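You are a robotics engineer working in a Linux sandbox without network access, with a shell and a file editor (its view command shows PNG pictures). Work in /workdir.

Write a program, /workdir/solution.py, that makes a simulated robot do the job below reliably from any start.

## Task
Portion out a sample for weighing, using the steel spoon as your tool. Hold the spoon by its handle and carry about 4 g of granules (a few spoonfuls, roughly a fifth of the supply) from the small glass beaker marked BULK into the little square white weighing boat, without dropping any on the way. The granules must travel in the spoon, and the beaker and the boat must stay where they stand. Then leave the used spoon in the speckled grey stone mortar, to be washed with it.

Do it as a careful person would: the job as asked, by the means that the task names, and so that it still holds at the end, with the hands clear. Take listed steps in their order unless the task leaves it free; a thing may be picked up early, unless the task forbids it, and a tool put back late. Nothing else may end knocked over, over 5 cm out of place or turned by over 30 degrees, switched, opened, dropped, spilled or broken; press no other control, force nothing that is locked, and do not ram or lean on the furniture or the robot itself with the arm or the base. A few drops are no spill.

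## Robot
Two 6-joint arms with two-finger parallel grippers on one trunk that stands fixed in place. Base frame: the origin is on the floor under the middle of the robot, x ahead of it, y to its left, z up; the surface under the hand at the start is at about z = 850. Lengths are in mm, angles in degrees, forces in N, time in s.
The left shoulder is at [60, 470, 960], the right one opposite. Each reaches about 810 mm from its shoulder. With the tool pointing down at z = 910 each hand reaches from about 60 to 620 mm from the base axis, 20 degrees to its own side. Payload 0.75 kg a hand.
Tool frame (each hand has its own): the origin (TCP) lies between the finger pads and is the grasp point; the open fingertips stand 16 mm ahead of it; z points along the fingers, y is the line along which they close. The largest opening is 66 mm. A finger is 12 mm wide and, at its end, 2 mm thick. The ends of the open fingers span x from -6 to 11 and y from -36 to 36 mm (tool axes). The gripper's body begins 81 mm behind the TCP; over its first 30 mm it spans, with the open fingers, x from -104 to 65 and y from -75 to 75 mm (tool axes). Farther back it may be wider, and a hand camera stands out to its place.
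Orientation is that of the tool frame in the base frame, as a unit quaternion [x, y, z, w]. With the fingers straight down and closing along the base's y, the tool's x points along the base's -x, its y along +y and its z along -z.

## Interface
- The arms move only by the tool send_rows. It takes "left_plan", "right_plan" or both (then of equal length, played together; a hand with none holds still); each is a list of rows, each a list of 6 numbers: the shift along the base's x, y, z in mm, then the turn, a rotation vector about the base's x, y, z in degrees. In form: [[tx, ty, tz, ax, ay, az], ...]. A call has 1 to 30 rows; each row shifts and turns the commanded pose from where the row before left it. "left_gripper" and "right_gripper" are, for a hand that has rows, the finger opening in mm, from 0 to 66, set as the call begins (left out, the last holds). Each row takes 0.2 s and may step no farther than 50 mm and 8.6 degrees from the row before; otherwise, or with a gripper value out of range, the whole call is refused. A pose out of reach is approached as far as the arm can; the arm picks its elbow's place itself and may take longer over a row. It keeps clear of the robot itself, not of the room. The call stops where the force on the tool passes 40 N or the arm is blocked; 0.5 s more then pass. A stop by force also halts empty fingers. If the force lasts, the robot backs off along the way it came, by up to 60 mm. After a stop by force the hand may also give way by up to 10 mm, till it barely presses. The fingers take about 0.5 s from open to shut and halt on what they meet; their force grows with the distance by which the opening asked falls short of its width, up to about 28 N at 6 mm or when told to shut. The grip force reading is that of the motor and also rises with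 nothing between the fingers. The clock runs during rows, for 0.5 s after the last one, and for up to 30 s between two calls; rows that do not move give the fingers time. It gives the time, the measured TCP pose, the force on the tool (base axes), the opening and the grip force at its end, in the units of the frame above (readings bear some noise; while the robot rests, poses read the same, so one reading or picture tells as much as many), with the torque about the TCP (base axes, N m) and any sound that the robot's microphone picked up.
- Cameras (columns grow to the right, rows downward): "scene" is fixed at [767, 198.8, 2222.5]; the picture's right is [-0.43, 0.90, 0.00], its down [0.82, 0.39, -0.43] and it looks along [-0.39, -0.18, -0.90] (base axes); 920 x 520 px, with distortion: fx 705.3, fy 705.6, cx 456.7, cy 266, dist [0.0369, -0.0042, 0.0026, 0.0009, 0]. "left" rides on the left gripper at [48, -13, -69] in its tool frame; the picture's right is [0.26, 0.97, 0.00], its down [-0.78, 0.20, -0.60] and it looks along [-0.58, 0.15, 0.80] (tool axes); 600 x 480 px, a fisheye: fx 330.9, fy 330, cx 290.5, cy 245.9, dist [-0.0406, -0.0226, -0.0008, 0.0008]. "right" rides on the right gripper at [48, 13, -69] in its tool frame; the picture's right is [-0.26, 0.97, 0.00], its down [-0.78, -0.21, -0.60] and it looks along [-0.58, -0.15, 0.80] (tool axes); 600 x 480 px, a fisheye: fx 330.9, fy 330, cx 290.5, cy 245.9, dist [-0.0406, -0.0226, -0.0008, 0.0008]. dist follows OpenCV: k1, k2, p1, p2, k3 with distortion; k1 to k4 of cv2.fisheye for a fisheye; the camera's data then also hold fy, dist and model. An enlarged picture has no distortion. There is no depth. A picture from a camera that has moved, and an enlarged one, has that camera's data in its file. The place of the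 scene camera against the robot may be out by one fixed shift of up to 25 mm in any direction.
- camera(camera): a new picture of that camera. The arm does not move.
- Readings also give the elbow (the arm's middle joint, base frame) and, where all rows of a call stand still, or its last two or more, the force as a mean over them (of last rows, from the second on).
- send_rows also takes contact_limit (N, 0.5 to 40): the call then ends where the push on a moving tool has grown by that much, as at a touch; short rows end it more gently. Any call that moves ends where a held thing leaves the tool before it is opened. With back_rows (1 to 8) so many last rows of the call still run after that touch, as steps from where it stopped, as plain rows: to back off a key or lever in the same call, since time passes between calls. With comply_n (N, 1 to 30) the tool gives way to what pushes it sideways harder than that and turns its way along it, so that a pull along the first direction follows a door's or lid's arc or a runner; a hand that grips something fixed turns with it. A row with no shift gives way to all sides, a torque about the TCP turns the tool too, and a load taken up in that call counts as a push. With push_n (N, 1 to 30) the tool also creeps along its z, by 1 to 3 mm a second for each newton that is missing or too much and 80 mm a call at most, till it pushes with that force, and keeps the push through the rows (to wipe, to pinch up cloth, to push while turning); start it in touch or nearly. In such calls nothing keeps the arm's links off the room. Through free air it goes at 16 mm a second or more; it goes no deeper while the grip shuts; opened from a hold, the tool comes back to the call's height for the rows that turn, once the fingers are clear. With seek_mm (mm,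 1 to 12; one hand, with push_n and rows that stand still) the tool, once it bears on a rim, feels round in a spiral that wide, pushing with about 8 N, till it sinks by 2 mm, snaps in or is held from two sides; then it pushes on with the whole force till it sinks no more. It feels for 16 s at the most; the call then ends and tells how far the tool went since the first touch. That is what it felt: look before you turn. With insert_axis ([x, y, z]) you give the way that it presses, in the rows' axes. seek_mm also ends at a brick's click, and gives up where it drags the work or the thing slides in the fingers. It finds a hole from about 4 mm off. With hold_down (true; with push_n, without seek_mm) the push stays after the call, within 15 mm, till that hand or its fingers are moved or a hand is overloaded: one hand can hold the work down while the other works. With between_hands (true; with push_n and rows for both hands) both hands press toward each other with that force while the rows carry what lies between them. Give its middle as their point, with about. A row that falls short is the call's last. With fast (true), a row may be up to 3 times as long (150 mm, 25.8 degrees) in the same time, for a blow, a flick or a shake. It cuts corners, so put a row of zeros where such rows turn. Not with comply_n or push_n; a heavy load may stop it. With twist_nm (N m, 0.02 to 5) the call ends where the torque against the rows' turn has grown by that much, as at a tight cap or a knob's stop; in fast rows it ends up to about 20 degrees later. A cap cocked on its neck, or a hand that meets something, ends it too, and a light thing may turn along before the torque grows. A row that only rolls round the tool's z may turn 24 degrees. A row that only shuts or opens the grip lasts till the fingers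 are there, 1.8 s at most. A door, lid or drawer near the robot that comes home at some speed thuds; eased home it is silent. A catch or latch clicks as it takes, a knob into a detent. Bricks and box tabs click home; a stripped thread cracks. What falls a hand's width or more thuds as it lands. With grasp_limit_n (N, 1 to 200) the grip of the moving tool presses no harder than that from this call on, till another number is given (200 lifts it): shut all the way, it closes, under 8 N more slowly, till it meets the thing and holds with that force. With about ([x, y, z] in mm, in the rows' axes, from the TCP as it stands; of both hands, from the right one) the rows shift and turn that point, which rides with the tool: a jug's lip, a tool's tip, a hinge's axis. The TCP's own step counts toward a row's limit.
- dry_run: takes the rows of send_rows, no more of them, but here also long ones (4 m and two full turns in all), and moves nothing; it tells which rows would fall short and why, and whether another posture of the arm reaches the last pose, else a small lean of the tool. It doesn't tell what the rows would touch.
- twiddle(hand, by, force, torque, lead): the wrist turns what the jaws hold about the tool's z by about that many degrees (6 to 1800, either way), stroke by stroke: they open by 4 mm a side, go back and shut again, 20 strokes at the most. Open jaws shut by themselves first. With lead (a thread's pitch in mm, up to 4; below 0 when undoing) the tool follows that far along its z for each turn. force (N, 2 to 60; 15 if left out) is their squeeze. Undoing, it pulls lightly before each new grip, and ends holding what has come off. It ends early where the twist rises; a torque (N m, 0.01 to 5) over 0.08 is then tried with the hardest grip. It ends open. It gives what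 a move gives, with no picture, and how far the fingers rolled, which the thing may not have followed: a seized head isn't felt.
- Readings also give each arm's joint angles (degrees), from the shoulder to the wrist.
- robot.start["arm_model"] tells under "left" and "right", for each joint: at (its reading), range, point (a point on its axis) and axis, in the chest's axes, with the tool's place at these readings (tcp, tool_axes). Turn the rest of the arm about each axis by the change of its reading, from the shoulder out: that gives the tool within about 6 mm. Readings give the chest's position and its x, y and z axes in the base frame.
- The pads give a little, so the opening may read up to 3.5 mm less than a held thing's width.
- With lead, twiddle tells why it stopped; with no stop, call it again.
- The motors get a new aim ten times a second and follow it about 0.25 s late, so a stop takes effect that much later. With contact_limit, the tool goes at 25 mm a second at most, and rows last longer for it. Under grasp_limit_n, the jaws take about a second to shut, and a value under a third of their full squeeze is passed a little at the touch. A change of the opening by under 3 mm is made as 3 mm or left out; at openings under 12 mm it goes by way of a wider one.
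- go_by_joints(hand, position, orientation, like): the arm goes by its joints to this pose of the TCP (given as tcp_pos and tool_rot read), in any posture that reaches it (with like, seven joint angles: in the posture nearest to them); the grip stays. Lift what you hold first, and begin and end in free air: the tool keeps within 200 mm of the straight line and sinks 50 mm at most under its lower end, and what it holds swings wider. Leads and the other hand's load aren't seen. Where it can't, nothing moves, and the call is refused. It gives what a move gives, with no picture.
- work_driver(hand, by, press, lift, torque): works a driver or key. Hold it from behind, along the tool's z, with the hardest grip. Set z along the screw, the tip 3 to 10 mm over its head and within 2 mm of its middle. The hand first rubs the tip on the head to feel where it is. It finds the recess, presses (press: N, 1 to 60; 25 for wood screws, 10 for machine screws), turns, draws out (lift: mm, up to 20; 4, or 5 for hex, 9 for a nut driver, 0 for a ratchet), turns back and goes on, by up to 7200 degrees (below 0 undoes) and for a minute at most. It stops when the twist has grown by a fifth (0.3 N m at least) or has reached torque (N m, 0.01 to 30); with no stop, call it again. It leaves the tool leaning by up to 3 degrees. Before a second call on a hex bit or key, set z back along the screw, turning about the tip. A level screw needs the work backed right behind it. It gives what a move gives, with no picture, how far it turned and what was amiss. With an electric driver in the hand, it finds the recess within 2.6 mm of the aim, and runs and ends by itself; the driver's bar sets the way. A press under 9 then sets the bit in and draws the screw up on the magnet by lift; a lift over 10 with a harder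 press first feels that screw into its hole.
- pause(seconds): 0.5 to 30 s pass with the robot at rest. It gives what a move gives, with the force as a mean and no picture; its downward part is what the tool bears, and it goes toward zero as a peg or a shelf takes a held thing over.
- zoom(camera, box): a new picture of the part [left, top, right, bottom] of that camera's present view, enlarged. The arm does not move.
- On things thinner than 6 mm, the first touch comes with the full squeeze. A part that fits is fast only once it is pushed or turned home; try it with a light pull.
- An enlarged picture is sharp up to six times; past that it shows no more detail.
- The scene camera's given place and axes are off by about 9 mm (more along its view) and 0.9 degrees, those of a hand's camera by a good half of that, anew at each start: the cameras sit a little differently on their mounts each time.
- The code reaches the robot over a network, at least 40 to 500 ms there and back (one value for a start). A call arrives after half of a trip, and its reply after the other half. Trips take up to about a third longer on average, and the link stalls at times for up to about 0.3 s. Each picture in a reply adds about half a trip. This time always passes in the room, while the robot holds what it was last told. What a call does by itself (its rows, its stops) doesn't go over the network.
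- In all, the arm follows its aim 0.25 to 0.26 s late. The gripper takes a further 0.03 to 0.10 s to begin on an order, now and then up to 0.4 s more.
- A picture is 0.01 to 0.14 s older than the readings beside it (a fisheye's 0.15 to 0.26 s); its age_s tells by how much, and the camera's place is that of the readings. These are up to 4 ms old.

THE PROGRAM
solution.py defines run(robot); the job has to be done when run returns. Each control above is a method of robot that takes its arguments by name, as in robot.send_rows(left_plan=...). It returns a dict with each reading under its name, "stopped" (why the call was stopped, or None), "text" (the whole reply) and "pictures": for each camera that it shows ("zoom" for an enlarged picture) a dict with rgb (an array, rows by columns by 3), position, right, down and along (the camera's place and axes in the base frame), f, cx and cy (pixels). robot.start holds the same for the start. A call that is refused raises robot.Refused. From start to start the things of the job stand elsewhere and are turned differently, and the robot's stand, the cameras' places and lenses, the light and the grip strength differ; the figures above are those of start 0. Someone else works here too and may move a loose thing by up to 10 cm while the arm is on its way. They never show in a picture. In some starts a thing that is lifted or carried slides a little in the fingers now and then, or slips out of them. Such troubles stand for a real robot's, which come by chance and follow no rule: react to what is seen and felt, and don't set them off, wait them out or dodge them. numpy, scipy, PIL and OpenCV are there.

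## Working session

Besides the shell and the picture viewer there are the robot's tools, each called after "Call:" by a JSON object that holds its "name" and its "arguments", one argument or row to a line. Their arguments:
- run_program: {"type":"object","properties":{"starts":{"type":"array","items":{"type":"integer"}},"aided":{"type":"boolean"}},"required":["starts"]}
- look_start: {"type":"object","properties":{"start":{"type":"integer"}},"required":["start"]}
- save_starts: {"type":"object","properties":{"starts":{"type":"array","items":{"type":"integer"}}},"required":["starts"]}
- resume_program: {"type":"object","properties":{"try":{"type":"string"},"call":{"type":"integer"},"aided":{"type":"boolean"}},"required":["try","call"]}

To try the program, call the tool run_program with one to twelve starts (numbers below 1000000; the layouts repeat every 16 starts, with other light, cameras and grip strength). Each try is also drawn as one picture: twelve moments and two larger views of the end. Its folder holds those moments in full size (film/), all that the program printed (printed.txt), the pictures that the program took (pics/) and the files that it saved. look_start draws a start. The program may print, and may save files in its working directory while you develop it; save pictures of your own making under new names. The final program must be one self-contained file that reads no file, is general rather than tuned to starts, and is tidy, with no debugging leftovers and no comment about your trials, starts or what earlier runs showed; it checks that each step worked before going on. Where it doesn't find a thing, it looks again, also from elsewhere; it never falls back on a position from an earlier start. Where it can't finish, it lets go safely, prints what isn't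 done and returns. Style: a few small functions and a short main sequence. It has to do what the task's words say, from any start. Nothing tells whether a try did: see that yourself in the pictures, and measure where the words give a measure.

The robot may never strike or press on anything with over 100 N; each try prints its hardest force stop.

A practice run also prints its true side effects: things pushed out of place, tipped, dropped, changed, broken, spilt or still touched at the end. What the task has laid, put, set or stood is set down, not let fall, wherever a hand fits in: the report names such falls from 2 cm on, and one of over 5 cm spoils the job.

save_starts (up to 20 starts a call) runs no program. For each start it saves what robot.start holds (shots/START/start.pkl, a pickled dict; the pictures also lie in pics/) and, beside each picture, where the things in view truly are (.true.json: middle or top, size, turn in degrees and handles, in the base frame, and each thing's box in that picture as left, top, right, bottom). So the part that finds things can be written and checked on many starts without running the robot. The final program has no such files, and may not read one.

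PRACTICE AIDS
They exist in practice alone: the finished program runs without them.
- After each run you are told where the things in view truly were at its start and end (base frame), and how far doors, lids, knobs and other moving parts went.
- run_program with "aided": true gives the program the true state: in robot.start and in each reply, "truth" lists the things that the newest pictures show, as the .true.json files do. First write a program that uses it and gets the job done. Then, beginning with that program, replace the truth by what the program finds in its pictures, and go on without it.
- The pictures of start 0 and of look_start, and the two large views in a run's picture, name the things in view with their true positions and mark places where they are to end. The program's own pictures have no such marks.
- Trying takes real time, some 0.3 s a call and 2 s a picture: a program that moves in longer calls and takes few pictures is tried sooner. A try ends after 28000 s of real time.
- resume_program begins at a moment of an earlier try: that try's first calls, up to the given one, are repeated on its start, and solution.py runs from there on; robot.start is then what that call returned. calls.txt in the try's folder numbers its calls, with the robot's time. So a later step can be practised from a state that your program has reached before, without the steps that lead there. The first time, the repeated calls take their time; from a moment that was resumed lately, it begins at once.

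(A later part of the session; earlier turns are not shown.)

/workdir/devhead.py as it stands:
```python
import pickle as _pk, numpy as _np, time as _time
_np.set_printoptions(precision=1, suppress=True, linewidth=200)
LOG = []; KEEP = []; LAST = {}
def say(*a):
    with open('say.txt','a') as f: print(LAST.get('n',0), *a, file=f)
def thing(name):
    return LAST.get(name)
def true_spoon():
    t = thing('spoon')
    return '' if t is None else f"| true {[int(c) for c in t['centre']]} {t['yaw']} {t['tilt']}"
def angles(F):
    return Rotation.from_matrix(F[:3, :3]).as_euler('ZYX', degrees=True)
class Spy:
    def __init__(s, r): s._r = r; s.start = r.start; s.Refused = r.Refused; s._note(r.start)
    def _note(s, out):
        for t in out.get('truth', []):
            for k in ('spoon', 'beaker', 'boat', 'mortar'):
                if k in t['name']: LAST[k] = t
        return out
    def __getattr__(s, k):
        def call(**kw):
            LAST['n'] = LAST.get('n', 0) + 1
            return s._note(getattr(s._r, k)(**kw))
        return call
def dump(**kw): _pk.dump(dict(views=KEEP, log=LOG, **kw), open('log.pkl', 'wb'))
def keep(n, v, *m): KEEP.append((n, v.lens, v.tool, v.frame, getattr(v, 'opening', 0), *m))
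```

```bash
cd /workdir && cat src/f_spoon.py src/g_portion.py src/h_heap.py
```

```text
MIDDLE, PINCH = np.array([-70.0, 0, 0]), np.array([-92.0, 0, -3.3])
WORK_PITCH = 54
# Grasps by preference: the hand's pitch, its heading against the spoon's, and a shift along the handle.
GRASPS = [(pitch, heading, shift) for shift in (0, 16, -26)
          for pitch, heading in ((WORK_PITCH, 0), (70, 0), (90, 0), (90, 180), (70, 180), (54, 180))]

# Ways in which the spoon may have moved in the fingers: along its handle, and dipping.
SLIDES = [(0, 0), (-7, 0), (7, 0), (0, 7), (0, -7), (0, 16), (14, 0), (-14, 0)]


def grasp_of(spoon, pitch, heading=0, shift=0):
    """The tool pose that takes the lying spoon by the edges of its handle."""
    axes = pointing(heading, pitch)
    return spoon @ pose(PINCH + [shift, 0, 0] - 12 * axes[:, 2], axes)


def can_grasp(bench, tool, spare=2):
    way = [raised(tool, by) for by in (0, 30, 60, 90)]
    return (slack(way) > spare - 2 and bench.room(way, HAND_POINTS, margin=6 + 2 * spare) > 3 + spare
            and bench.room(way, FINGER_POINTS * [1, 1.3, 1], margin=6 + 2 * spare) > -8 + spare)


def lying_spoon(arm, bench, expected, half):
    """The pose of the spoon on the bench, as the hand's camera shows it; None where it isn't seen.
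    Half of its roll is left out: the fingers then reach low enough, and turn it that far as they close."""
    spotted = spot_spoon(arm.look(), apply(expected, MIDDLE), half)[1]
    view = arm.look(apply(spotted, MIDDLE), 85)
    guesses = [pose([*guess[:2, 3], bench.z + SPOON_DEPTH], rz(azimuth(guess[:3, 0])))
               for guess in (expected, spotted, spotted @ pose(2 * MIDDLE, rz(180)))]
    fits = [fit_outline(view, 'spoon', guess, [6, 6, 0.15, 12, 0.1, 5], (8, 5, 3, 1.5), MIDDLE - UP * 9)
            for guess in guesses]
    spoon, share = max(fits, key=share_of)
    say('lying', apply(spoon, MIDDLE), angles(spoon), round(share, 2), true_spoon())  # DEV
    keep('lying', view, spoon)  # DEV
    if share < 0.52 or spoon[2, 2] < 0.92:
        return None
    return spoon @ pose(PINCH, rx(-np.degrees(np.arcsin(spoon[2, 1])) / 2)) @ pose(-PINCH)


def find_spoon(arm, bench):
    for guess in spot_anywhere(arm, bench, 'spoon'):
        spoon = lying_spoon(arm, bench, guess, 50) if approach(arm, bench, apply(guess, MIDDLE), 210) else None
        if spoon is not None:
            return spoon
    raise Trouble('the spoon was not found on the bench')


def measure_hold(arm):
    """Measures how the spoon sits in the fingers and tells whether that worked; arm.hold is None once it is gone."""
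    view = arm.look(apply(arm.tool @ arm.hold, [-40, 0, 0]), 45)
    held, spread = view.tool @ arm.hold, [5, 1, 0.6, 10, 4, 2]
    slid = [held @ pose(PINCH + [slide, 0, 0], ry(dip)) @ pose(-PINCH) for slide, dip in SLIDES]
    moved = max((fit_outline(view, 'spoon', guess, spread, (5, 3, 1.5, 0.8), PINCH) for guess in slid), key=share_of)
    kept = fit_outline(view, 'spoon', held, spread, (1.5, 0.8), PINCH)
    spoon, share = moved if share_of(moved) > share_of(kept) + 0.12 else kept
    say('held', int(spoon is moved[0]), round(share, 2), 'open', arm.opening, 'pinch', apply(inv(view.tool) @ spoon, PINCH), angles(pose([0, 0, 0], pointing(0, WORK_PITCH)) @ inv(view.tool) @ spoon), 'mid', apply(spoon, MIDDLE - 2.3 * UP), angles(spoon), true_spoon())  # DEV
    keep('held', view, spoon)  # DEV
    if share > 0.55:
        arm.hold = inv(view.tool) @ spoon
    elif arm.opening < 1:
        arm.hold = None
    return share > 0.55


def check_hold(arm):
    measure_hold(arm)
    if arm.hold is None:
        raise Trouble('the spoon has left the fingers')


def lower(arm, tool):
    """Lowers the hand to a pose, and a little further, till it rests on the bench."""
    arm.settle(raised(tool, 8))
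    for height in (3, 1, 0, -1, -2, -3, -4):
        if arm.line([raised(tool, height)], mm=3, touching=True)[2] > 1.1 and height < 1 or arm.stopped:
            break
    say('touch', height, (arm.tool - tool)[:3, 3], arm.stopped, arm.force)  # DEV


def take(arm, bench, spoon, grasp):
    """Takes the lying spoon and lifts it; arm.hold stays None where it doesn't come along."""
    travel(arm, bench, raised(grasp_of(spoon, *grasp), 60), rest=2, grip=66)
    spoon = lying_spoon(arm, bench, spoon, 12)
    if spoon is None or not can_grasp(bench, grasp_of(spoon, *grasp), spare=0):
        return
    tool = grasp_of(spoon, *grasp)
    arm.line([raised(tool, 25)], grip=24)
    lower(arm, tool)
    arm.grip(0, rows=4)
    say('shut', grasp, arm.opening, (arm.tool - tool)[:3, 3], true_spoon())  # DEV
    if arm.opening > 3:
        arm.hold = inv(arm.tool) @ spoon
    else:
        arm.grip(24)
    arm.line([raised(tool, 15)], mm=5, touching=True)
    arm.line([raised(tool, 60)], rest=2)


def lay_down(arm, bench):
    """Lays the spoon on a free part of the bench, so that the working grasp fits there."""
    spoons = [pose([x, y, bench.z + SPOON_DEPTH], rz(yaw)) @ pose(-MIDDLE)
              for x in range(290, 480, 35) for y in range(-480, -140, 35) for yaw in range(0, 360, 20)]
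    for tool in nearest(arm, [spoon @ inv(arm.hold) for spoon in spoons]):
        spoon = tool @ arm.hold
        working = grasp_of(spoon, WORK_PITCH)
        if (slack([working]) > 15 and slack([tool]) > 5 and can_grasp(bench, tool)
                and bench.room([spoon], SPOON_POINTS, margin=40) > -1
                and bench.room([working], HAND_POINTS, margin=30) > 5):
            travel(arm, bench, raised(tool, 30))
            lower(arm, tool)
            arm.grip(24)
            arm.hold = None
            arm.line([raised(tool, 15)], mm=5, touching=True)
            arm.line([raised(tool, 60)], rest=2, grip=66)
            return spoon
    raise Trouble('found no free place for the spoon')


def sits_well(arm):
    """Whether the spoon is held by its handle's edges, at about the working place and angle."""
    if arm.hold is None or not measure_hold(arm):
        return False
    off = inv(grasp_of(np.eye(4), WORK_PITCH) @ arm.hold)
    slide, twist = (apply(off, PINCH) - PINCH)[0], np.abs(turn_of(off[:3, :3]))
    return arm.opening > 4.5 and -14 < slide < 5 and (twist < [8, 12, 6]).all()


def pick_up(arm, bench):
    """Ends with the spoon in the working grasp; moves it first where that grasp doesn't fit."""
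    spoon, misses = None, 0
    for _ in range(10):
        if arm.hold is not None:
            spoon = lay_down(arm, bench)
        if spoon is None:
            spoon = find_spoon(arm, bench)
        grasps = [grasp for grasp in GRASPS if can_grasp(bench, grasp_of(spoon, *grasp))]
        if not grasps:
            raise Trouble('the spoon lies where the hand has no room')
        grasp = grasps[misses // 2 % len(grasps)]
        take(arm, bench, spoon, grasp)
        spoon, misses = None, misses + 1 if arm.hold is None else 0
        if grasp == GRASPS[0] and sits_well(arm):
            return
    raise Trouble('the spoon could not be picked up')


BOWL, BOWL_HALF, CARRY = np.array([-22.0, 0, 0]), np.array([22, 14.4]), 104.0
# The tip's way through the beaker: ahead of its axis, above the bench, and the spoon's pitch.
ENTER = [(16, CARRY, 0), (14, 84, 14), (11, 68, 36), (6, 54, 56), (2, 42, 68)]
DIG = [(0, 22, 72), (0, 8, 72), (11, 8, 65), (17.5, 9, 60), (21, 12, 57), (23, 20, 52)]
LIFT = [(23, 28, 46.5), (23, 36, 40.5), (23, 44, 34), (23, 52, 26.5), (23, 60, 18), (22, 68, 10.5), (20, 78, 3)]
# Tipped back, the load rolls into the bowl; tipped ahead and lightly shaken, what is loose drops back into the beaker.
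ROLL_BACK = [(17, 96, -8), (15, 114, -23)]
SHAKE = [(8, 95, 9), (8, 103, 9)] * 3 + [(8, 95, 9), (10, CARRY, 0)]
# The way down into the boat: the height above the lowest place, the pitch, and how far the tipping has got.
POUR = [(CARRY - 29, 0, 0), (18, 4, 0), (0, 14, 0), (0, 14, 0.2), (0, 14, 0.4), (0, 14, 0.7), (0, 14, 1)]
# Pitches and rolls at which the bowl is empty.
TIPPED = list(product((60, 70, 80), (90, -90)))


def foot(bench, name):
    return pose(np.r_[bench.at[name][:2, 3], bench.z])


def scoop_way(bench, heading, drift, steps=ENTER + DIG + LIFT + ROLL_BACK + SHAKE[-2:], reach=23, lowest=0):
    """The spoon's poses while scooping; its heading drifts with its pitch."""
    return [foot(bench, 'beaker') @ pose(UP * max(height, lowest), rz(heading + drift * (1 - pitch / 72)))
            @ pose([ahead * reach / 23, 0, 0], ry(pitch)) for ahead, height, pitch in steps]


def pour_way(bench, heading, drift, pitch, roll, aim=(0, 0, 0)):
    """The spoon's poses from level above the boat to tipped, with the bowl's low lip just over the boat's floor."""
    way = []
    for above, dip, part in POUR:
        axes = rz(heading + drift * part) @ ry(dip + (pitch - dip) * part) @ rx(roll * part)
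        down = -axes[2, :2] * BOWL_HALF
        lip = BOWL + [8, 0, 0] + np.r_[down * BOWL_HALF * (0.7, 1.3), 0] / np.hypot(norm(down), 6)
        spoon = pose(aim - axes @ lip, axes)
        points = apply(spoon, SPOON_POINTS)
        floor = np.interp(norm(points[:, :2], axis=1), (14, 23), (12, 21))
        way.append(foot(bench, 'boat') @ raised(spoon, above + aim[2] + (floor - points[:, 2]).max()))
    return way


def carry_way(start, end):
    """Poses of the spoon from one to another, with its bowl on a straight line."""
    return [step @ pose(-BOWL) for step in between(start @ pose(BOWL), end @ pose(BOWL), 20, 8)]


def tools_for(arm, spoons):
    grasp = inv(arm.hold)
    return [spoon @ grasp for spoon in spoons]


def merit(arm, bench, spoons):
    """Positive where the arm can take the spoon through these poses; the more room, the higher."""
    tools = tools_for(arm, spoons)
    joints = slack(tools)
    if joints < 0:
        return joints
    rooms = (bench.room(tools, HAND_POINTS) - 8, bench.room(tools, FINGER_POINTS, but=['beaker']),
             bench.room(spoons, SPOON_POINTS, margin=4, but=['beaker', 'boat']) * 4)
    return min(joints, 15, *rooms) + joints / 20


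def plan_round(arm, bench):
    """The ways of scooping and of pouring that suit the arm best."""
    def usable(way_of, choices):
        ways = [(choice, way_of(bench, *choice)) for choice in choices]
        rated = [(merit(arm, bench, way), choice, way) for choice, way in ways]
        return [(rating - abs(choice[1]) / 15, choice, way) for rating, choice, way in rated if rating > 0]

    scoops = usable(scoop_way, product(range(0, 360, 10), (0, -20, 20, -40, 40, -60, 60)))
    pours = usable(pour_way, [(*a, *b) for a, b in product(product(range(0, 360, 10), (0, -30, 30)), TIPPED)])
    pairs = [(min(a[0], b[0]) + (a[0] + b[0]) / 10 - 2 * norm(a[2][-1][:3, 0] - b[2][0][:3, 0]), a, b)
             for a, b in product(scoops, pours)]
    for _, scoop, pour in sorted(pairs, key=lambda pair: -pair[0]):
        if merit(arm, bench, carry_way(scoop[2][-1], pour[2][0])) > 3:
            say('plan', scoop[1], pour[1], np.array([scoop[0], pour[0], merit(arm, bench, carry_way(scoop[2][-1], pour[2][0]))]), len(scoops), len(pours))  # DEV
            return scoop[1], pour[1]
    say(len(scoops), len(pours))  # DEV
    raise Trouble('found no way from the beaker to the boat')


def scoop(arm, bench, plan, reach, lowest):
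    """Takes a spoonful along the beaker's far wall and lets it settle. Returns how far that pushed the beaker."""
    def way(steps):
        return tools_for(arm, scoop_way(bench, *plan, steps, reach, lowest))

    locate(arm, bench, 'beaker', way(ENTER)[0])
    before = bench.at['beaker']
    check_hold(arm)
    arm.line(way(ENTER), mm=8, degrees=5)
    arm.settle(way(ENTER)[-1])
    if measure_place(arm, bench, 'beaker') is None:
        arm.line(way(ENTER)[::-1], mm=8, degrees=5)
        raise Trouble('the spoon is not in the beaker')
    misses = []
    for steps in (DIG[:2], DIG[2:4], DIG[4:], LIFT[:3], LIFT[3:]):
        arm.line(way(steps), mm=4, degrees=3)
        misses.append(rz(-plan[0]) @ ((arm.tool - way(steps)[-1]) @ arm.hold)[:3, 3])  # DEV
    say('misses', *misses)  # DEV
    for steps in (ROLL_BACK, SHAKE):
        arm.line(way(steps), mm=6, degrees=3, rest=2)
    measure_place(arm, bench, 'beaker')
    return (rz(-plan[0]) @ (bench.at['beaker'] - before)[:3, 3])[0]


def overturned(arm, bench, spoon):
    """The tipped spoon turned about its tip so that the bowl faces down, as far as the arm allows."""
    twists = sorted(product(range(-16, 17, 8), repeat=3), key=norm)
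    spoons = [pose(spoon[:3, 3], turn(twist) @ spoon[:3, :3]) for twist in twists]
    spoons.sort(key=lambda turned: max(turned[2, 2], -0.3))
    return next((turned for turned in spoons if merit(arm, bench, [spoon, turned]) > 3), spoon)


def deliver(arm, bench, plan, aim):
    """Carries the spoonful level to the boat and tips it in; False where the boat isn't there."""
    def way():
        return pour_way(bench, *plan, aim)

    arm.line(tools_for(arm, carry_way(forward(arm.goal) @ arm.hold, way()[0])), mm=8, degrees=3, rest=2)
    check_hold(arm)
    if measure_place(arm, bench, 'boat') is None:
        return False
    tools = tools_for(arm, way())
    arm.line(tools[:2], mm=6, degrees=3)
    arm.line(tools[2:3], mm=4, degrees=3)
    arm.line(tools[3:], mm=3, degrees=4, rest=3)
    lifted = raised(way()[-1], 12)
    arm.line(tools_for(arm, [lifted, overturned(arm, bench, lifted)]), mm=5, degrees=5, rest=3)
    say('over', np.degrees(np.arccos((arm.tool @ arm.hold)[2, 2])).round())  # DEV
    arm.line([raised(tool, 25) for tool in tools[:1:-1]] + tools[:1], mm=12)
    return True


def put_back(arm, bench, plan):
    """Tips what the spoon holds back into the beaker."""
    way = scoop_way(bench, *plan, ENTER)
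    arm.line(tools_for(arm, carry_way(forward(arm.goal) @ arm.hold, way[0]) + way + way[::-1]), mm=8, degrees=4)


BOAT_FLOOR, HEAP_PER_GRAM = -14.0, 1240.0   # mm from the rim; cubic mm of heaped granules


def boat_views(arm, bench):
    """Three pictures of the boat from places well apart, with their cameras in the boat's own frame."""
    views, eyes = [], []

    def apart(tool):
        return min([75] + [norm((tool @ arm.mount)[:3, 3] - eye) for eye in eyes])

    tools = without_swing(arm, viewpoints(bench, arm, bench.at['boat'][:3, 3], 205, BESIDE_SPOON, (WORK_PITCH, 66)))
    for _ in range(3):
        view = locate(arm, bench, 'boat', max(nearest(arm, tools), key=apart))
        eyes.append(view.frame[:3, 3])
        view.frame = inv(bench.at['boat']) @ view.frame
        views.append(view)
        KEEP.pop(); keep('count', view)  # DEV
    return views


def grain_detail(view):
    """The shading inside the boat's rim that is about as fine as the granules."""
    size, grey = view.lens['f'] / norm(view.frame[:3, 3]), np.log(view.grey + 10)
    inside = cv2.fillPoly(np.zeros_like(grey), [view.project(0.86 * OUTLINES['boat'][0]).astype(np.int32)], 1)
    return (gaussian_filter(grey, 0.25 * size) - gaussian_filter(grey, 1.1 * size)) * inside


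def heap_in(views, step=1 / 3):
    """The heap's volume and middle. Its top lies where the views agree, as far as there is shade between granules."""
    x, y = stencil(24, step)
    details, levels = [grain_detail(view) for view in views], np.arange(BOAT_FLOOR + 1, -3, 0.25)

    def seen_at(z):
        points = np.stack(np.broadcast_arrays(x, y, z), -1)
        return np.array([view.sample(view.project(points), detail) for view, detail in zip(views, details)])

    def agreement(layers):
        layers = layers / np.sqrt(gaussian_filter(layers**2, (0, 3, 3)) + 1e-4)
        return gaussian_filter(layers.sum(0)**2 - (layers**2).sum(0), 4.5) / 6

    scores = np.array([agreement(seen_at(z)) for z in levels])
    top = levels[scores.argmax(0)]
    shade = -seen_at(top).mean(0)
    gaps = (shade > max(0.012, 0.2 * np.percentile(shade, 98))) & (gaussian_filter(scores.max(0), 8) > 0.25)
    covered = cv2.morphologyEx(np.pad(gaps, 10).astype(np.uint8), cv2.MORPH_CLOSE, disc(13))
    volumes = cv2.erode(covered, disc(3))[10:-10, 10:-10] * (top - BOAT_FLOOR) * step**2
    return volumes.sum(), np.array([(volumes * x).sum(), (volumes * y).sum(), 0]) / (volumes.sum() + 200)


def weigh(arm, bench):
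    """The grams in the boat, and how far their middle lies from the boat's."""
    volume, middle = heap_in(boat_views(arm, bench))
    return volume / HEAP_PER_GRAM, bench.at['boat'][:3, :3] @ middle
```

```bash
cd /workdir && cat src/i_mortar.py src/j_main.py build.py; cat runs/072_start150/say.txt | tail -30
```

```text
# The mortar's surface: distances from its axis, and heights above the bench.
MORTAR_SURFACE = (0, 30, 34, 41, 47.5, 49, 51, 65, 66), (21, 21, 23, 32, 41, 53, 91, 91, 0)
OPEN_FINGER_POINTS = FINGER_POINTS + np.sign(FINGER_POINTS) * [0, 7, 0]


def over_mortar(bench, points, margin):
    """The least height of points above the mortar, with its wall taken thicker by margin."""
    points = points - bench.at['mortar'][:3, 3] + MORTAR_HEIGHT * UP
    radius = norm(points[:, :2], axis=1)
    radius += np.clip(58 - radius, -margin, margin)
    return (points[:, 2] - np.interp(radius, *MORTAR_SURFACE)).min()


def mortar_way(arm, bench):
    """Tool poses above the mortar, with the spoon as low in it as can be, and drawn back from there."""
    ways, hand = [], np.vstack([HAND_POINTS, OPEN_FINGER_POINTS])
    inward = rz(azimuth(SHOULDER - bench.at['mortar'][:3, 3]))[:, 0]
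    for heading, pitch, roll, ahead in product(range(0, 360, 10), (48, 56, 64, 72), range(-165, 166, 15), (0, 12, 24)):
        spoon = foot(bench, 'mortar') @ pose(np.zeros(3), rz(heading)) @ pose([ahead, 0, 0], ry(pitch) @ rx(roll))
        spoon = raised(spoon, 1 - over_mortar(bench, apply(spoon, SPOON_POINTS), 2))
        tool = spoon @ inv(arm.hold)
        back = tool @ pose([0, 0, -35])
        tools = [pose(inward * 20 + UP * 80) @ tool, raised(tool, 35), tool, back, raised(back, 40)]
        joints = slack(tools)
        if joints > 0 and over_mortar(bench, apply(tool, hand), 4) > 3 and bench.room(tools, hand, but=['mortar']) > 10:
            swing = abs(inverse(tool)[5] - arm.goal[5])
            ways.append((apply(spoon, MIDDLE)[2] + abs(roll) / 12 + swing / 20 - 1.5 * min(joints, 14), tools))
            ways[-1] += ((heading, pitch, roll, ahead), np.array([apply(spoon, MIDDLE)[2] - bench.z, spoon[2, 3] - bench.z, joints]))  # DEV
    if not ways:
        raise Trouble('found no way into the mortar')
    say('mortar way', len(ways), *min(ways, key=lambda way: way[0])[2:])  # DEV
    return min(ways, key=lambda way: way[0])[1]


def above_mortar(arm, bench):
    centre = bench.at['mortar'][:3, 3]
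    tools = without_swing(arm, viewpoints(bench, arm, centre, 230, BESIDE_SPOON[:1], (35, 45, 55, 65, 75)))
    return min(tools, key=lambda t: norm((t @ arm.mount)[:2, 3] - centre[:2]) + norm(inverse(t) - arm.goal) / 3)


def tip_over_mortar(arm, bench, tool):
    """Goes to a pose above the mortar; where the arm allows, it tips the spoon only once the bowl is over it."""
    start, end = forward(arm.goal) @ arm.hold, tool @ arm.hold
    over = pose(0.6 * (apply(end, BOWL) - apply(start, BOWL))) @ start
    steps = tools_for(arm, carry_way(start, over) + carry_way(over, end))
    way = [forward(inverse(step, EASY_ELBOW + 8)) @ arm.hold for step in steps] + [end]
    say('tip over', merit(arm, bench, way))  # DEV
    if merit(arm, bench, way) > 1:
        arm.line(tools_for(arm, way), mm=15, degrees=5)
    else:
        travel(arm, bench, tool)


def leave_in_mortar(arm, bench):
    """Stands the spoon in the mortar, lets go and draws back."""
    locate(arm, bench, 'mortar', above_mortar(arm, bench))
    above, near, inside, back, clear = mortar_way(arm, bench)
    tip_over_mortar(arm, bench, above)
    arm.line([near, raised(inside, 12)], mm=10)
    arm.settle(raised(inside, 6))
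    arm.line([inside], mm=3, touching=True)
    say('inside', (arm.tool - inside)[:3, 3], true_spoon())  # DEV
    arm.grip(20, rows=5)
    say('open', true_spoon())  # DEV
    arm.hold = None
    arm.line([back], mm=5, touching=True)
    arm.line([clear], rest=2)
    say('left', true_spoon(), thing('mortar') and thing('mortar')['centre'])  # DEV


def in_mortar(arm, bench):
    """Whether something has come to lie in the mortar, as the scene camera shows it with the arms parked."""
    travel(arm, bench, PARKED, rest=2)
    centre = bench.at['mortar'][:3, 3] - 20 * UP
    before, points = bench.empty_mortar.from_above(centre, 55, 1)
    after, _ = bench.overhead(centre, 80).from_above(centre, 55, 1)
    change = np.log((after + 10) / (before + 10))
    changed = np.abs(gaussian_filter(change - gaussian_filter(change, 7), 0.7)) > 0.08
    say('changed', changed[norm(points - centre, axis=2) < 55].sum())  # DEV
    keep('m1', bench.overhead(centre, 90), centre)  # DEV
    return changed[norm(points - centre, axis=2) < 55].sum() > 250


ENOUGH = 3.65   # grams


def portion(arm, bench):
    """Carries spoonfuls to the boat till it holds enough."""
    reach, pushed, aim, grams = 22, 1.2, np.zeros(3), 0
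    for spoonfuls in range(12):
        before, (grams, middle) = grams, weigh(arm, bench)
        print(f'the boat holds about {grams:.1f} g')
        say('grams', round(grams, 2), middle, 'reach', round(reach, 1))  # DEV
        if grams >= ENOUGH:
            return
        if not sits_well(arm):
            pick_up(arm, bench)
        scooping, pouring = plan_round(arm, bench)
        wanted_push = 3 if spoonfuls and grams - before < 0.3 else 1.2
        reach = np.clip(reach + np.clip(0.5 * (wanted_push - pushed), -1.5, 1), 20.5, 24.5)
        expected = grams + min(0.9 * (grams - before), 1.2)
        pushed = scoop(arm, bench, scooping, reach, lowest=np.interp(expected, (4.2, 4.6), (8, 11)))
        say('pushed', round(pushed, 1), 'expected', round(expected, 2), 'reach', round(reach, 1))  # DEV
        aim = np.r_[np.clip(aim / 2 - middle, -6, 6)[:2], grams / 2]
        if not deliver(arm, bench, pouring, aim):
            put_back(arm, bench, scooping)
    raise Trouble('the boat does not hold enough')


def stow(arm, bench):
    """Leaves the spoon in the mortar."""
    if not sits_well(arm):
        pick_up(arm, bench)
    leave_in_mortar(arm, bench)
    if not in_mortar(arm, bench):
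        raise Trouble('the spoon is not in the mortar')


def back_off(arm, bench):
    """Lifts the hand clear of everything and sees whether it still holds the spoon."""
    rise = bench.z + MORTAR_HEIGHT + 15 - apply(arm.tool, carried(arm))[:, 2].min()
    arm.play(rising(arm.tool, rise, mm=8), rest=2, touching=True)
    if arm.hold is not None:
        measure_hold(arm)


def attempt(step, arm, bench, tries):
    for _ in range(tries):
        try:
            step(arm, bench)
            return True
        except Trouble as trouble:
            print(f'{step.__name__}: {trouble}')
        try:
            back_off(arm, bench)
        except Trouble as trouble:
            print(f'back_off: {trouble}')
    return False


def withdraw(arm, bench):
    if arm.hold is not None:
        lay_down(arm, bench)
    travel(arm, bench, PARKED, grip=66)


def run(robot):
    robot = Spy(robot)  # DEV
    arm, bench = Arm(robot), Bench(robot)
    found = attempt(survey, arm, bench, 3)
    portioned = found and attempt(portion, arm, bench, 5)
    stowed = found and attempt(stow, arm, bench, 4)
    if not stowed:
        attempt(withdraw, arm, bench, 2)
    if not portioned:
        print('Not done: the boat does not hold about 4 g of granules.')
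    if not stowed:
        print('Not done: the spoon is not in the mortar.')
    finish(robot, arm, bench)  # DEV
import glob,sys
src=''.join(open(f).read() for f in sorted(glob.glob('/workdir/src/*.py')))
mode=sys.argv[1]
if mode=='final':
    src=''.join(l for l in src.splitlines(True) if not l.rstrip().endswith('# DEV'))
else:
    src=open('/workdir/devhead.py').read()+src+open('/workdir/devdump.py').read()+open('/workdir/devend.py').read()+f'DUMP={mode=="dump"}\n'
    if len(sys.argv)>2:src+=open(sys.argv[2]).read()
open('/workdir/solution.py','w').write(src)
compile(src,'solution.py','exec')
135 boat [-1.3 -1.7 -0.2] 0.96 None
137 boat [1.5 1.2 0.2] 0.99 None
137 grams 3.18 [-1.7  0.9  0. ] reach 22.2
138 held 0 0.81 open 6.1 pinch [-2.  -2.8  9.5] [-0.1  0.1  2.4] mid [274.  -80.  955.8] [75.3 12.4  2.6] 
138 plan (110, 0) (110, 0, 80, -90) [16.1 15.9 17.3] 61 106
140 beaker [3.  2.1 0. ] 0.71 None
141 held 0 0.62 open 6.1 pinch [-2.  -2.9  9.7] [-0.2  0.2  1.9] mid [ 450.4 -202.2  950.4] [109.6  -0.   -0.4] 
144 beaker [-0.9  1.7 -0. ] 0.94 None
149 misses [ 3.1  1.5 -0.8] [-1.   0.5 -0.1] [-0.   0.1 -1.1] [0.1 0.1 0. ] [ 0.1 -0.3 -0.8]
152 beaker [ 0.3  0.2 -0. ] 0.76 None
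152 pushed 2.0 expected 4.38 reach 22.4
154 held 0 0.74 open 6.1 pinch [-2.1 -2.9  9.9] [-0.3 -0.5  1.3] mid [ 370.1 -120.3  953.2] [110.   -0.5  -0.7] 
155 boat [-0.8 -0.4 -0.2] 0.77 None
160 over 107.0
163 boat [0.5 0.7 0.2] 0.99 None
165 boat [-0.8 -1.7 -0.2] 0.97 None
167 boat [1.2 1.6 0.1] 1.0 None
167 grams 4.01 [-0.4  0.7  0. ] reach 22.4
168 held 0 0.83 open 6.1 pinch [-2.2 -2.9 10.1] [-0.3 -0.2  2.2] mid [275.  -79.9 958.3] [74.5 11.6  1.9] 
170 mortar [ 2.5 -1.5 -0.4] 0.34 None
176 mortar [7.5 7.4 2.5] 1.0 None
178 held 0 0.83 open 5.9 pinch [-2.8 -3.   9.9] [-0.8 -0.4  3. ] mid [ 355.8    2.7 1030.2] [119.3 -14.3   3. ] 
179 held 0 0.85 open 5.9 pinch [-2.8 -3.1 10.1] [-0.8 -0.5  3.1] mid [ 355.8    2.9 1029.6] [119.2 -14.3   3.1] 
181 mortar [-0.4  0.   0.6] 1.0 None
181 mortar way 878 (130, 56, -45, 12) [83.5 25.5 14.6]
181 tip over 15.8048996681083
188 inside [-0.4 -0.3  0.1] 
189 open 
191 left  None
193 changed 1236
```

```bash
cd /workdir && python t17.py 072 2>&1 | tail -5; cp -r src src_v3; python build.py final && awk 'length>120' solution.py | wc -l; grep -nE "DEV|say\(|keep\(|LOG|KEEP|truth|open\(" solution.py; wc -l solution.py; python -m pyflakes solution.py 2>&1 | head; cat t17.py rep.py dev.py | head -150
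```

```text
47 [0.82 0.9  0.94 0.97]
0
1183 solution.py
python3.13: No module named pyflakes
exec(open('dev.py').read())
ims=[];sc=[]
runs=[r for p in sys.argv[1:] for r in sorted(glob.glob(f'runs/{p}*')) if os.path.exists(r+'/log.pkl')]
x,y=np.meshgrid(np.arange(-17,17,.25),np.arange(5,-48,-.25))
def flat(v,S):
    z=-6*np.sqrt(np.clip(1-((y+22)/22)**2-(x/14.4)**2,0,1))+1
    return v.sample(v.project(apply(S,np.stack([y,-x,z],-1))),v.rgb)
for r in runs:
    d,V=views_of(r[5:]);k=0
    for i,(n,v) in enumerate(V):
        if n=='held' and i+1<len(V) and V[i+1][0]=='boat' and V[i-1][0]=='beaker':
            hold=inv(v.tool)@v.more[0];u=V[i-1][1];k+=1
            a,b=flat(u,u.tool@hold),flat(v,v.more[0])
            def det(im):
                g=np.log(im.mean(2)+10);return (gaussian_filter(g,1.5)-gaussian_filter(g,6))[45:-35,25:-25].astype(np.float32)
            s=cv2.matchTemplate(np.pad(det(a),8),det(b),cv2.TM_CCOEFF_NORMED).max()
            im=np.hstack([a,b]);im=cv2.resize(im,None,fx=.7,fy=.7,interpolation=cv2.INTER_AREA)
            cv2.putText(im,f'{r[5:8]} {r.split("start")[1]} #{k} {s:.2f}',(1,im.shape[0]-3),0,.4,(255,255,0));ims.append(im);sc.append(s)
print(len(ims),np.percentile(sc,[5,25,50,75]));o=np.argsort(sc)[:45];save('v/a.png',grid([ims[i] for i in o],9))
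exec(open('dev.py').read())
import re
runs=sorted(glob.glob(f'runs/{sys.argv[1]}_start*'),key=lambda r:int(r.split('start')[1]));crops=[]
for r in runs:
    L=open(r+'/say.txt').read().splitlines();g=lambda k:[l.split() for l in L if l.split()[1]==k]
    H=[(l.split()[0],float(l.split()[3]),np.array([float(x) for x in re.findall(r'-?\d+\.\d*',l[l.index('pinch'):l.index('mid')])])) for l in L if l.split()[1]=='held']
    jumps=[f"{b[0]}:{b[1]}{(b[2]-a[2]).round(1)}" for a,b in zip(H,H[1:]) if (np.abs(b[2]-a[2])>[1.5,1,1.5,1.5,2,4]).any()]
    d,V=views_of(r[5:]);v=[v for n,v in V if n=='sall'];S=[]
    if v:S=[p for p in strays(v[0],d['at'],d['z']) if v[0].from_above(p,22,1)[0].astype(float).std()<.3*np.median(v[0].from_above(p,22,1)[0])+8 and (v[0].from_above(p,22,1)[0]>np.median(v[0].from_above(p,22,1)[0])*1.5+15).sum()<70];crops+=[cv2.putText(v[0].from_above(p,30,.6,v[0].rgb)[0].copy(),r.split('start')[1],(2,12),0,.4,(255,255,0)) for p in S]
    print(r[5:],'g',[x[2] for x in g('grams')][1:],'push',[x[2] for x in g('pushed')],'over',min([x[2] for x in g('over')] or [0]),'takes',len(g('shut')),'minshare',min([h[1] for h in H] or [0]),'chg',[x[2] for x in g('changed')],'stops',len(g('STOP')),'strays',len(S),*jumps)
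if crops:save('v/a.png',grid(crops,12))
import pickle,json,glob,time,sys,os
exec(open("/workdir/devhead.py").read());LOG=None;say=print
for f in sorted(glob.glob('/workdir/src/*.py')):exec(open(f).read())
np.set_printoptions(precision=2,suppress=True,linewidth=170)
from PIL import Image
def load(f):
    p=json.load(open(f[:-4]+'.json'))
    for k in ['position','right','down','along','dist']:
        if k in p:p[k]=np.array(p[k],float)
    p['rgb']=np.array(Image.open(f).convert('RGB'));return p
class Fake:
    def __init__(s,n):s.start=pickle.load(open(f'/workdir/shots/{n}/start.pkl','rb'))
def save(f,im):Image.fromarray(im).save(f)
def vcat(ims):
    w=max(i.shape[1] for i in ims);return np.vstack([np.pad(i,((0,0),(0,w-i.shape[1]),(0,0))) for i in ims])
def hcat(ims):
    h=max(i.shape[0] for i in ims);return np.hstack([np.pad(i,((0,h-i.shape[0]),(0,0),(0,0))) for i in ims])
def grid(ims,c):return vcat([hcat(ims[i:i+c]) for i in range(0,len(ims),c)])
def draw(view,name,frame,k=3,pad=15,reach=None,txt=''):
    uv=view.project(apply(frame,OUTLINES[name][0]));ok=view.sees(apply(frame,OUTLINES[name][0]))
    if not ok.any():return view.rgb
    lo=np.maximum(uv[ok].min(0)-pad,0).astype(int);hi=(uv[ok].max(0)+pad).astype(int)
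    im=cv2.resize(view.rgb[lo[1]:hi[1],lo[0]:hi[0]],None,fx=k,fy=k,interpolation=cv2.INTER_CUBIC)
    for p in uv[ok]:cv2.circle(im,tuple((((p-lo+.5)*k-.5)*16).astype(int)),16,(255,0,0),-1,16,4)
    if reach:
        e=find_edges(view,name,frame,reach)
        for p,w in zip(e[0],e[2]):
            if w>.4:cv2.circle(im,tuple((((p-lo+.5)*k-.5)*16).astype(int)),16,(0,255,0),-1,16,4)
    cv2.putText(im,txt,(2,14),0,.5,(255,255,0));return im
def views_of(run):
    d=pickle.load(open(f'/workdir/runs/{run}/log.pkl','rb'));out=[]
    for n,lens,tool,frame,op,*more in d["views"]:
        v=View(lens);v.tool,v.frame,v.opening,v.more=tool,frame,op,more;out.append((n,v))
    return d,out
def small(im,w):return cv2.resize(im,(w,int(im.shape[0]*w/im.shape[1])),interpolation=cv2.INTER_AREA)
def layout(n):
    T=json.load(open(f'shots/{n}/pics/000_scene.true.json'))['things']
    g=lambda k:[t for t in T if k in t['name']][0]
    b=Bench(None)
    for name,h in (('beaker',72.5),('boat',16),('mortar',90)):b.at[name]=pose([*g(name)['centre'][:2],850+h],rz(g(name)['yaw']))
    b.note_clutter(View(Fake(n).start['pictures']['scene']))
    sp=g('spoon');S=pose([*sp['centre'][:2],859.3],rz(sp['yaw']))@pose([70,0,0])
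    return b,S
def count_on_table(v,centre,half,step=.25,exclude=()):
    im,P=v.from_above(np.array(centre,float),half,step)
    bg=cv2.medianBlur(im.astype(np.uint8),101).astype(np.float32);bg=np.minimum(bg,np.median(im)*1.5)
    top=np.percentile(im[im>np.median(im)+80],70)
    m=(im>bg+.42*(top-bg))
    for c,r in exclude:m&=norm(P[...,:2]-c[:2],axis=2)>r
    n,lab,st,_=cv2.connectedComponentsWithStats(m.astype(np.uint8));A=st[1:,4]*step**2;A=A[A>4]
    one=np.median(A[A<1.45*np.percentile(A,25)])
    return np.maximum(np.round(A/one),1).sum(),A.sum()/one,one,(m*255).astype(np.uint8)
def strays(v,at,z):
    c=np.r_[(at['boat']+at['beaker'])[:2,3]/2,z+1];im,P=v.from_above(c,(170,330),.6)
    bg=cv2.medianBlur(im.astype(np.uint8),31).astype(np.float32)
    m=(im>bg*1.6+25)&(bg<np.median(im)*1.9)
    for k,r in (('boat',27),('beaker',30),('mortar',66)):
        for h in np.linspace(0,1,6):
            top=at[k][:3,3];top=np.r_[top[:2],z+(top[2]-z)*h];e=v.frame[:3,3];g=e+(top-e)*(e[2]-z)/(e[2]-top[2])
            if k=='boat':m&=np.abs((P-g)@at[k][:3,:3])[...,:2].max(-1)>32
            else:m&=norm(P[...,:2]-g[:2],axis=2)>r+2
    n,lab,st,cen=cv2.connectedComponentsWithStats(m.astype(np.uint8))
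    return [P[int(c[1]),int(c[0])] for s,c in zip(st[1:],cen[1:]) if 6<s[4]*.36<60 and max(s[2:4])<28 and P[int(c[1]),int(c[0])][0]>at['boat'][0,3]-170]
```

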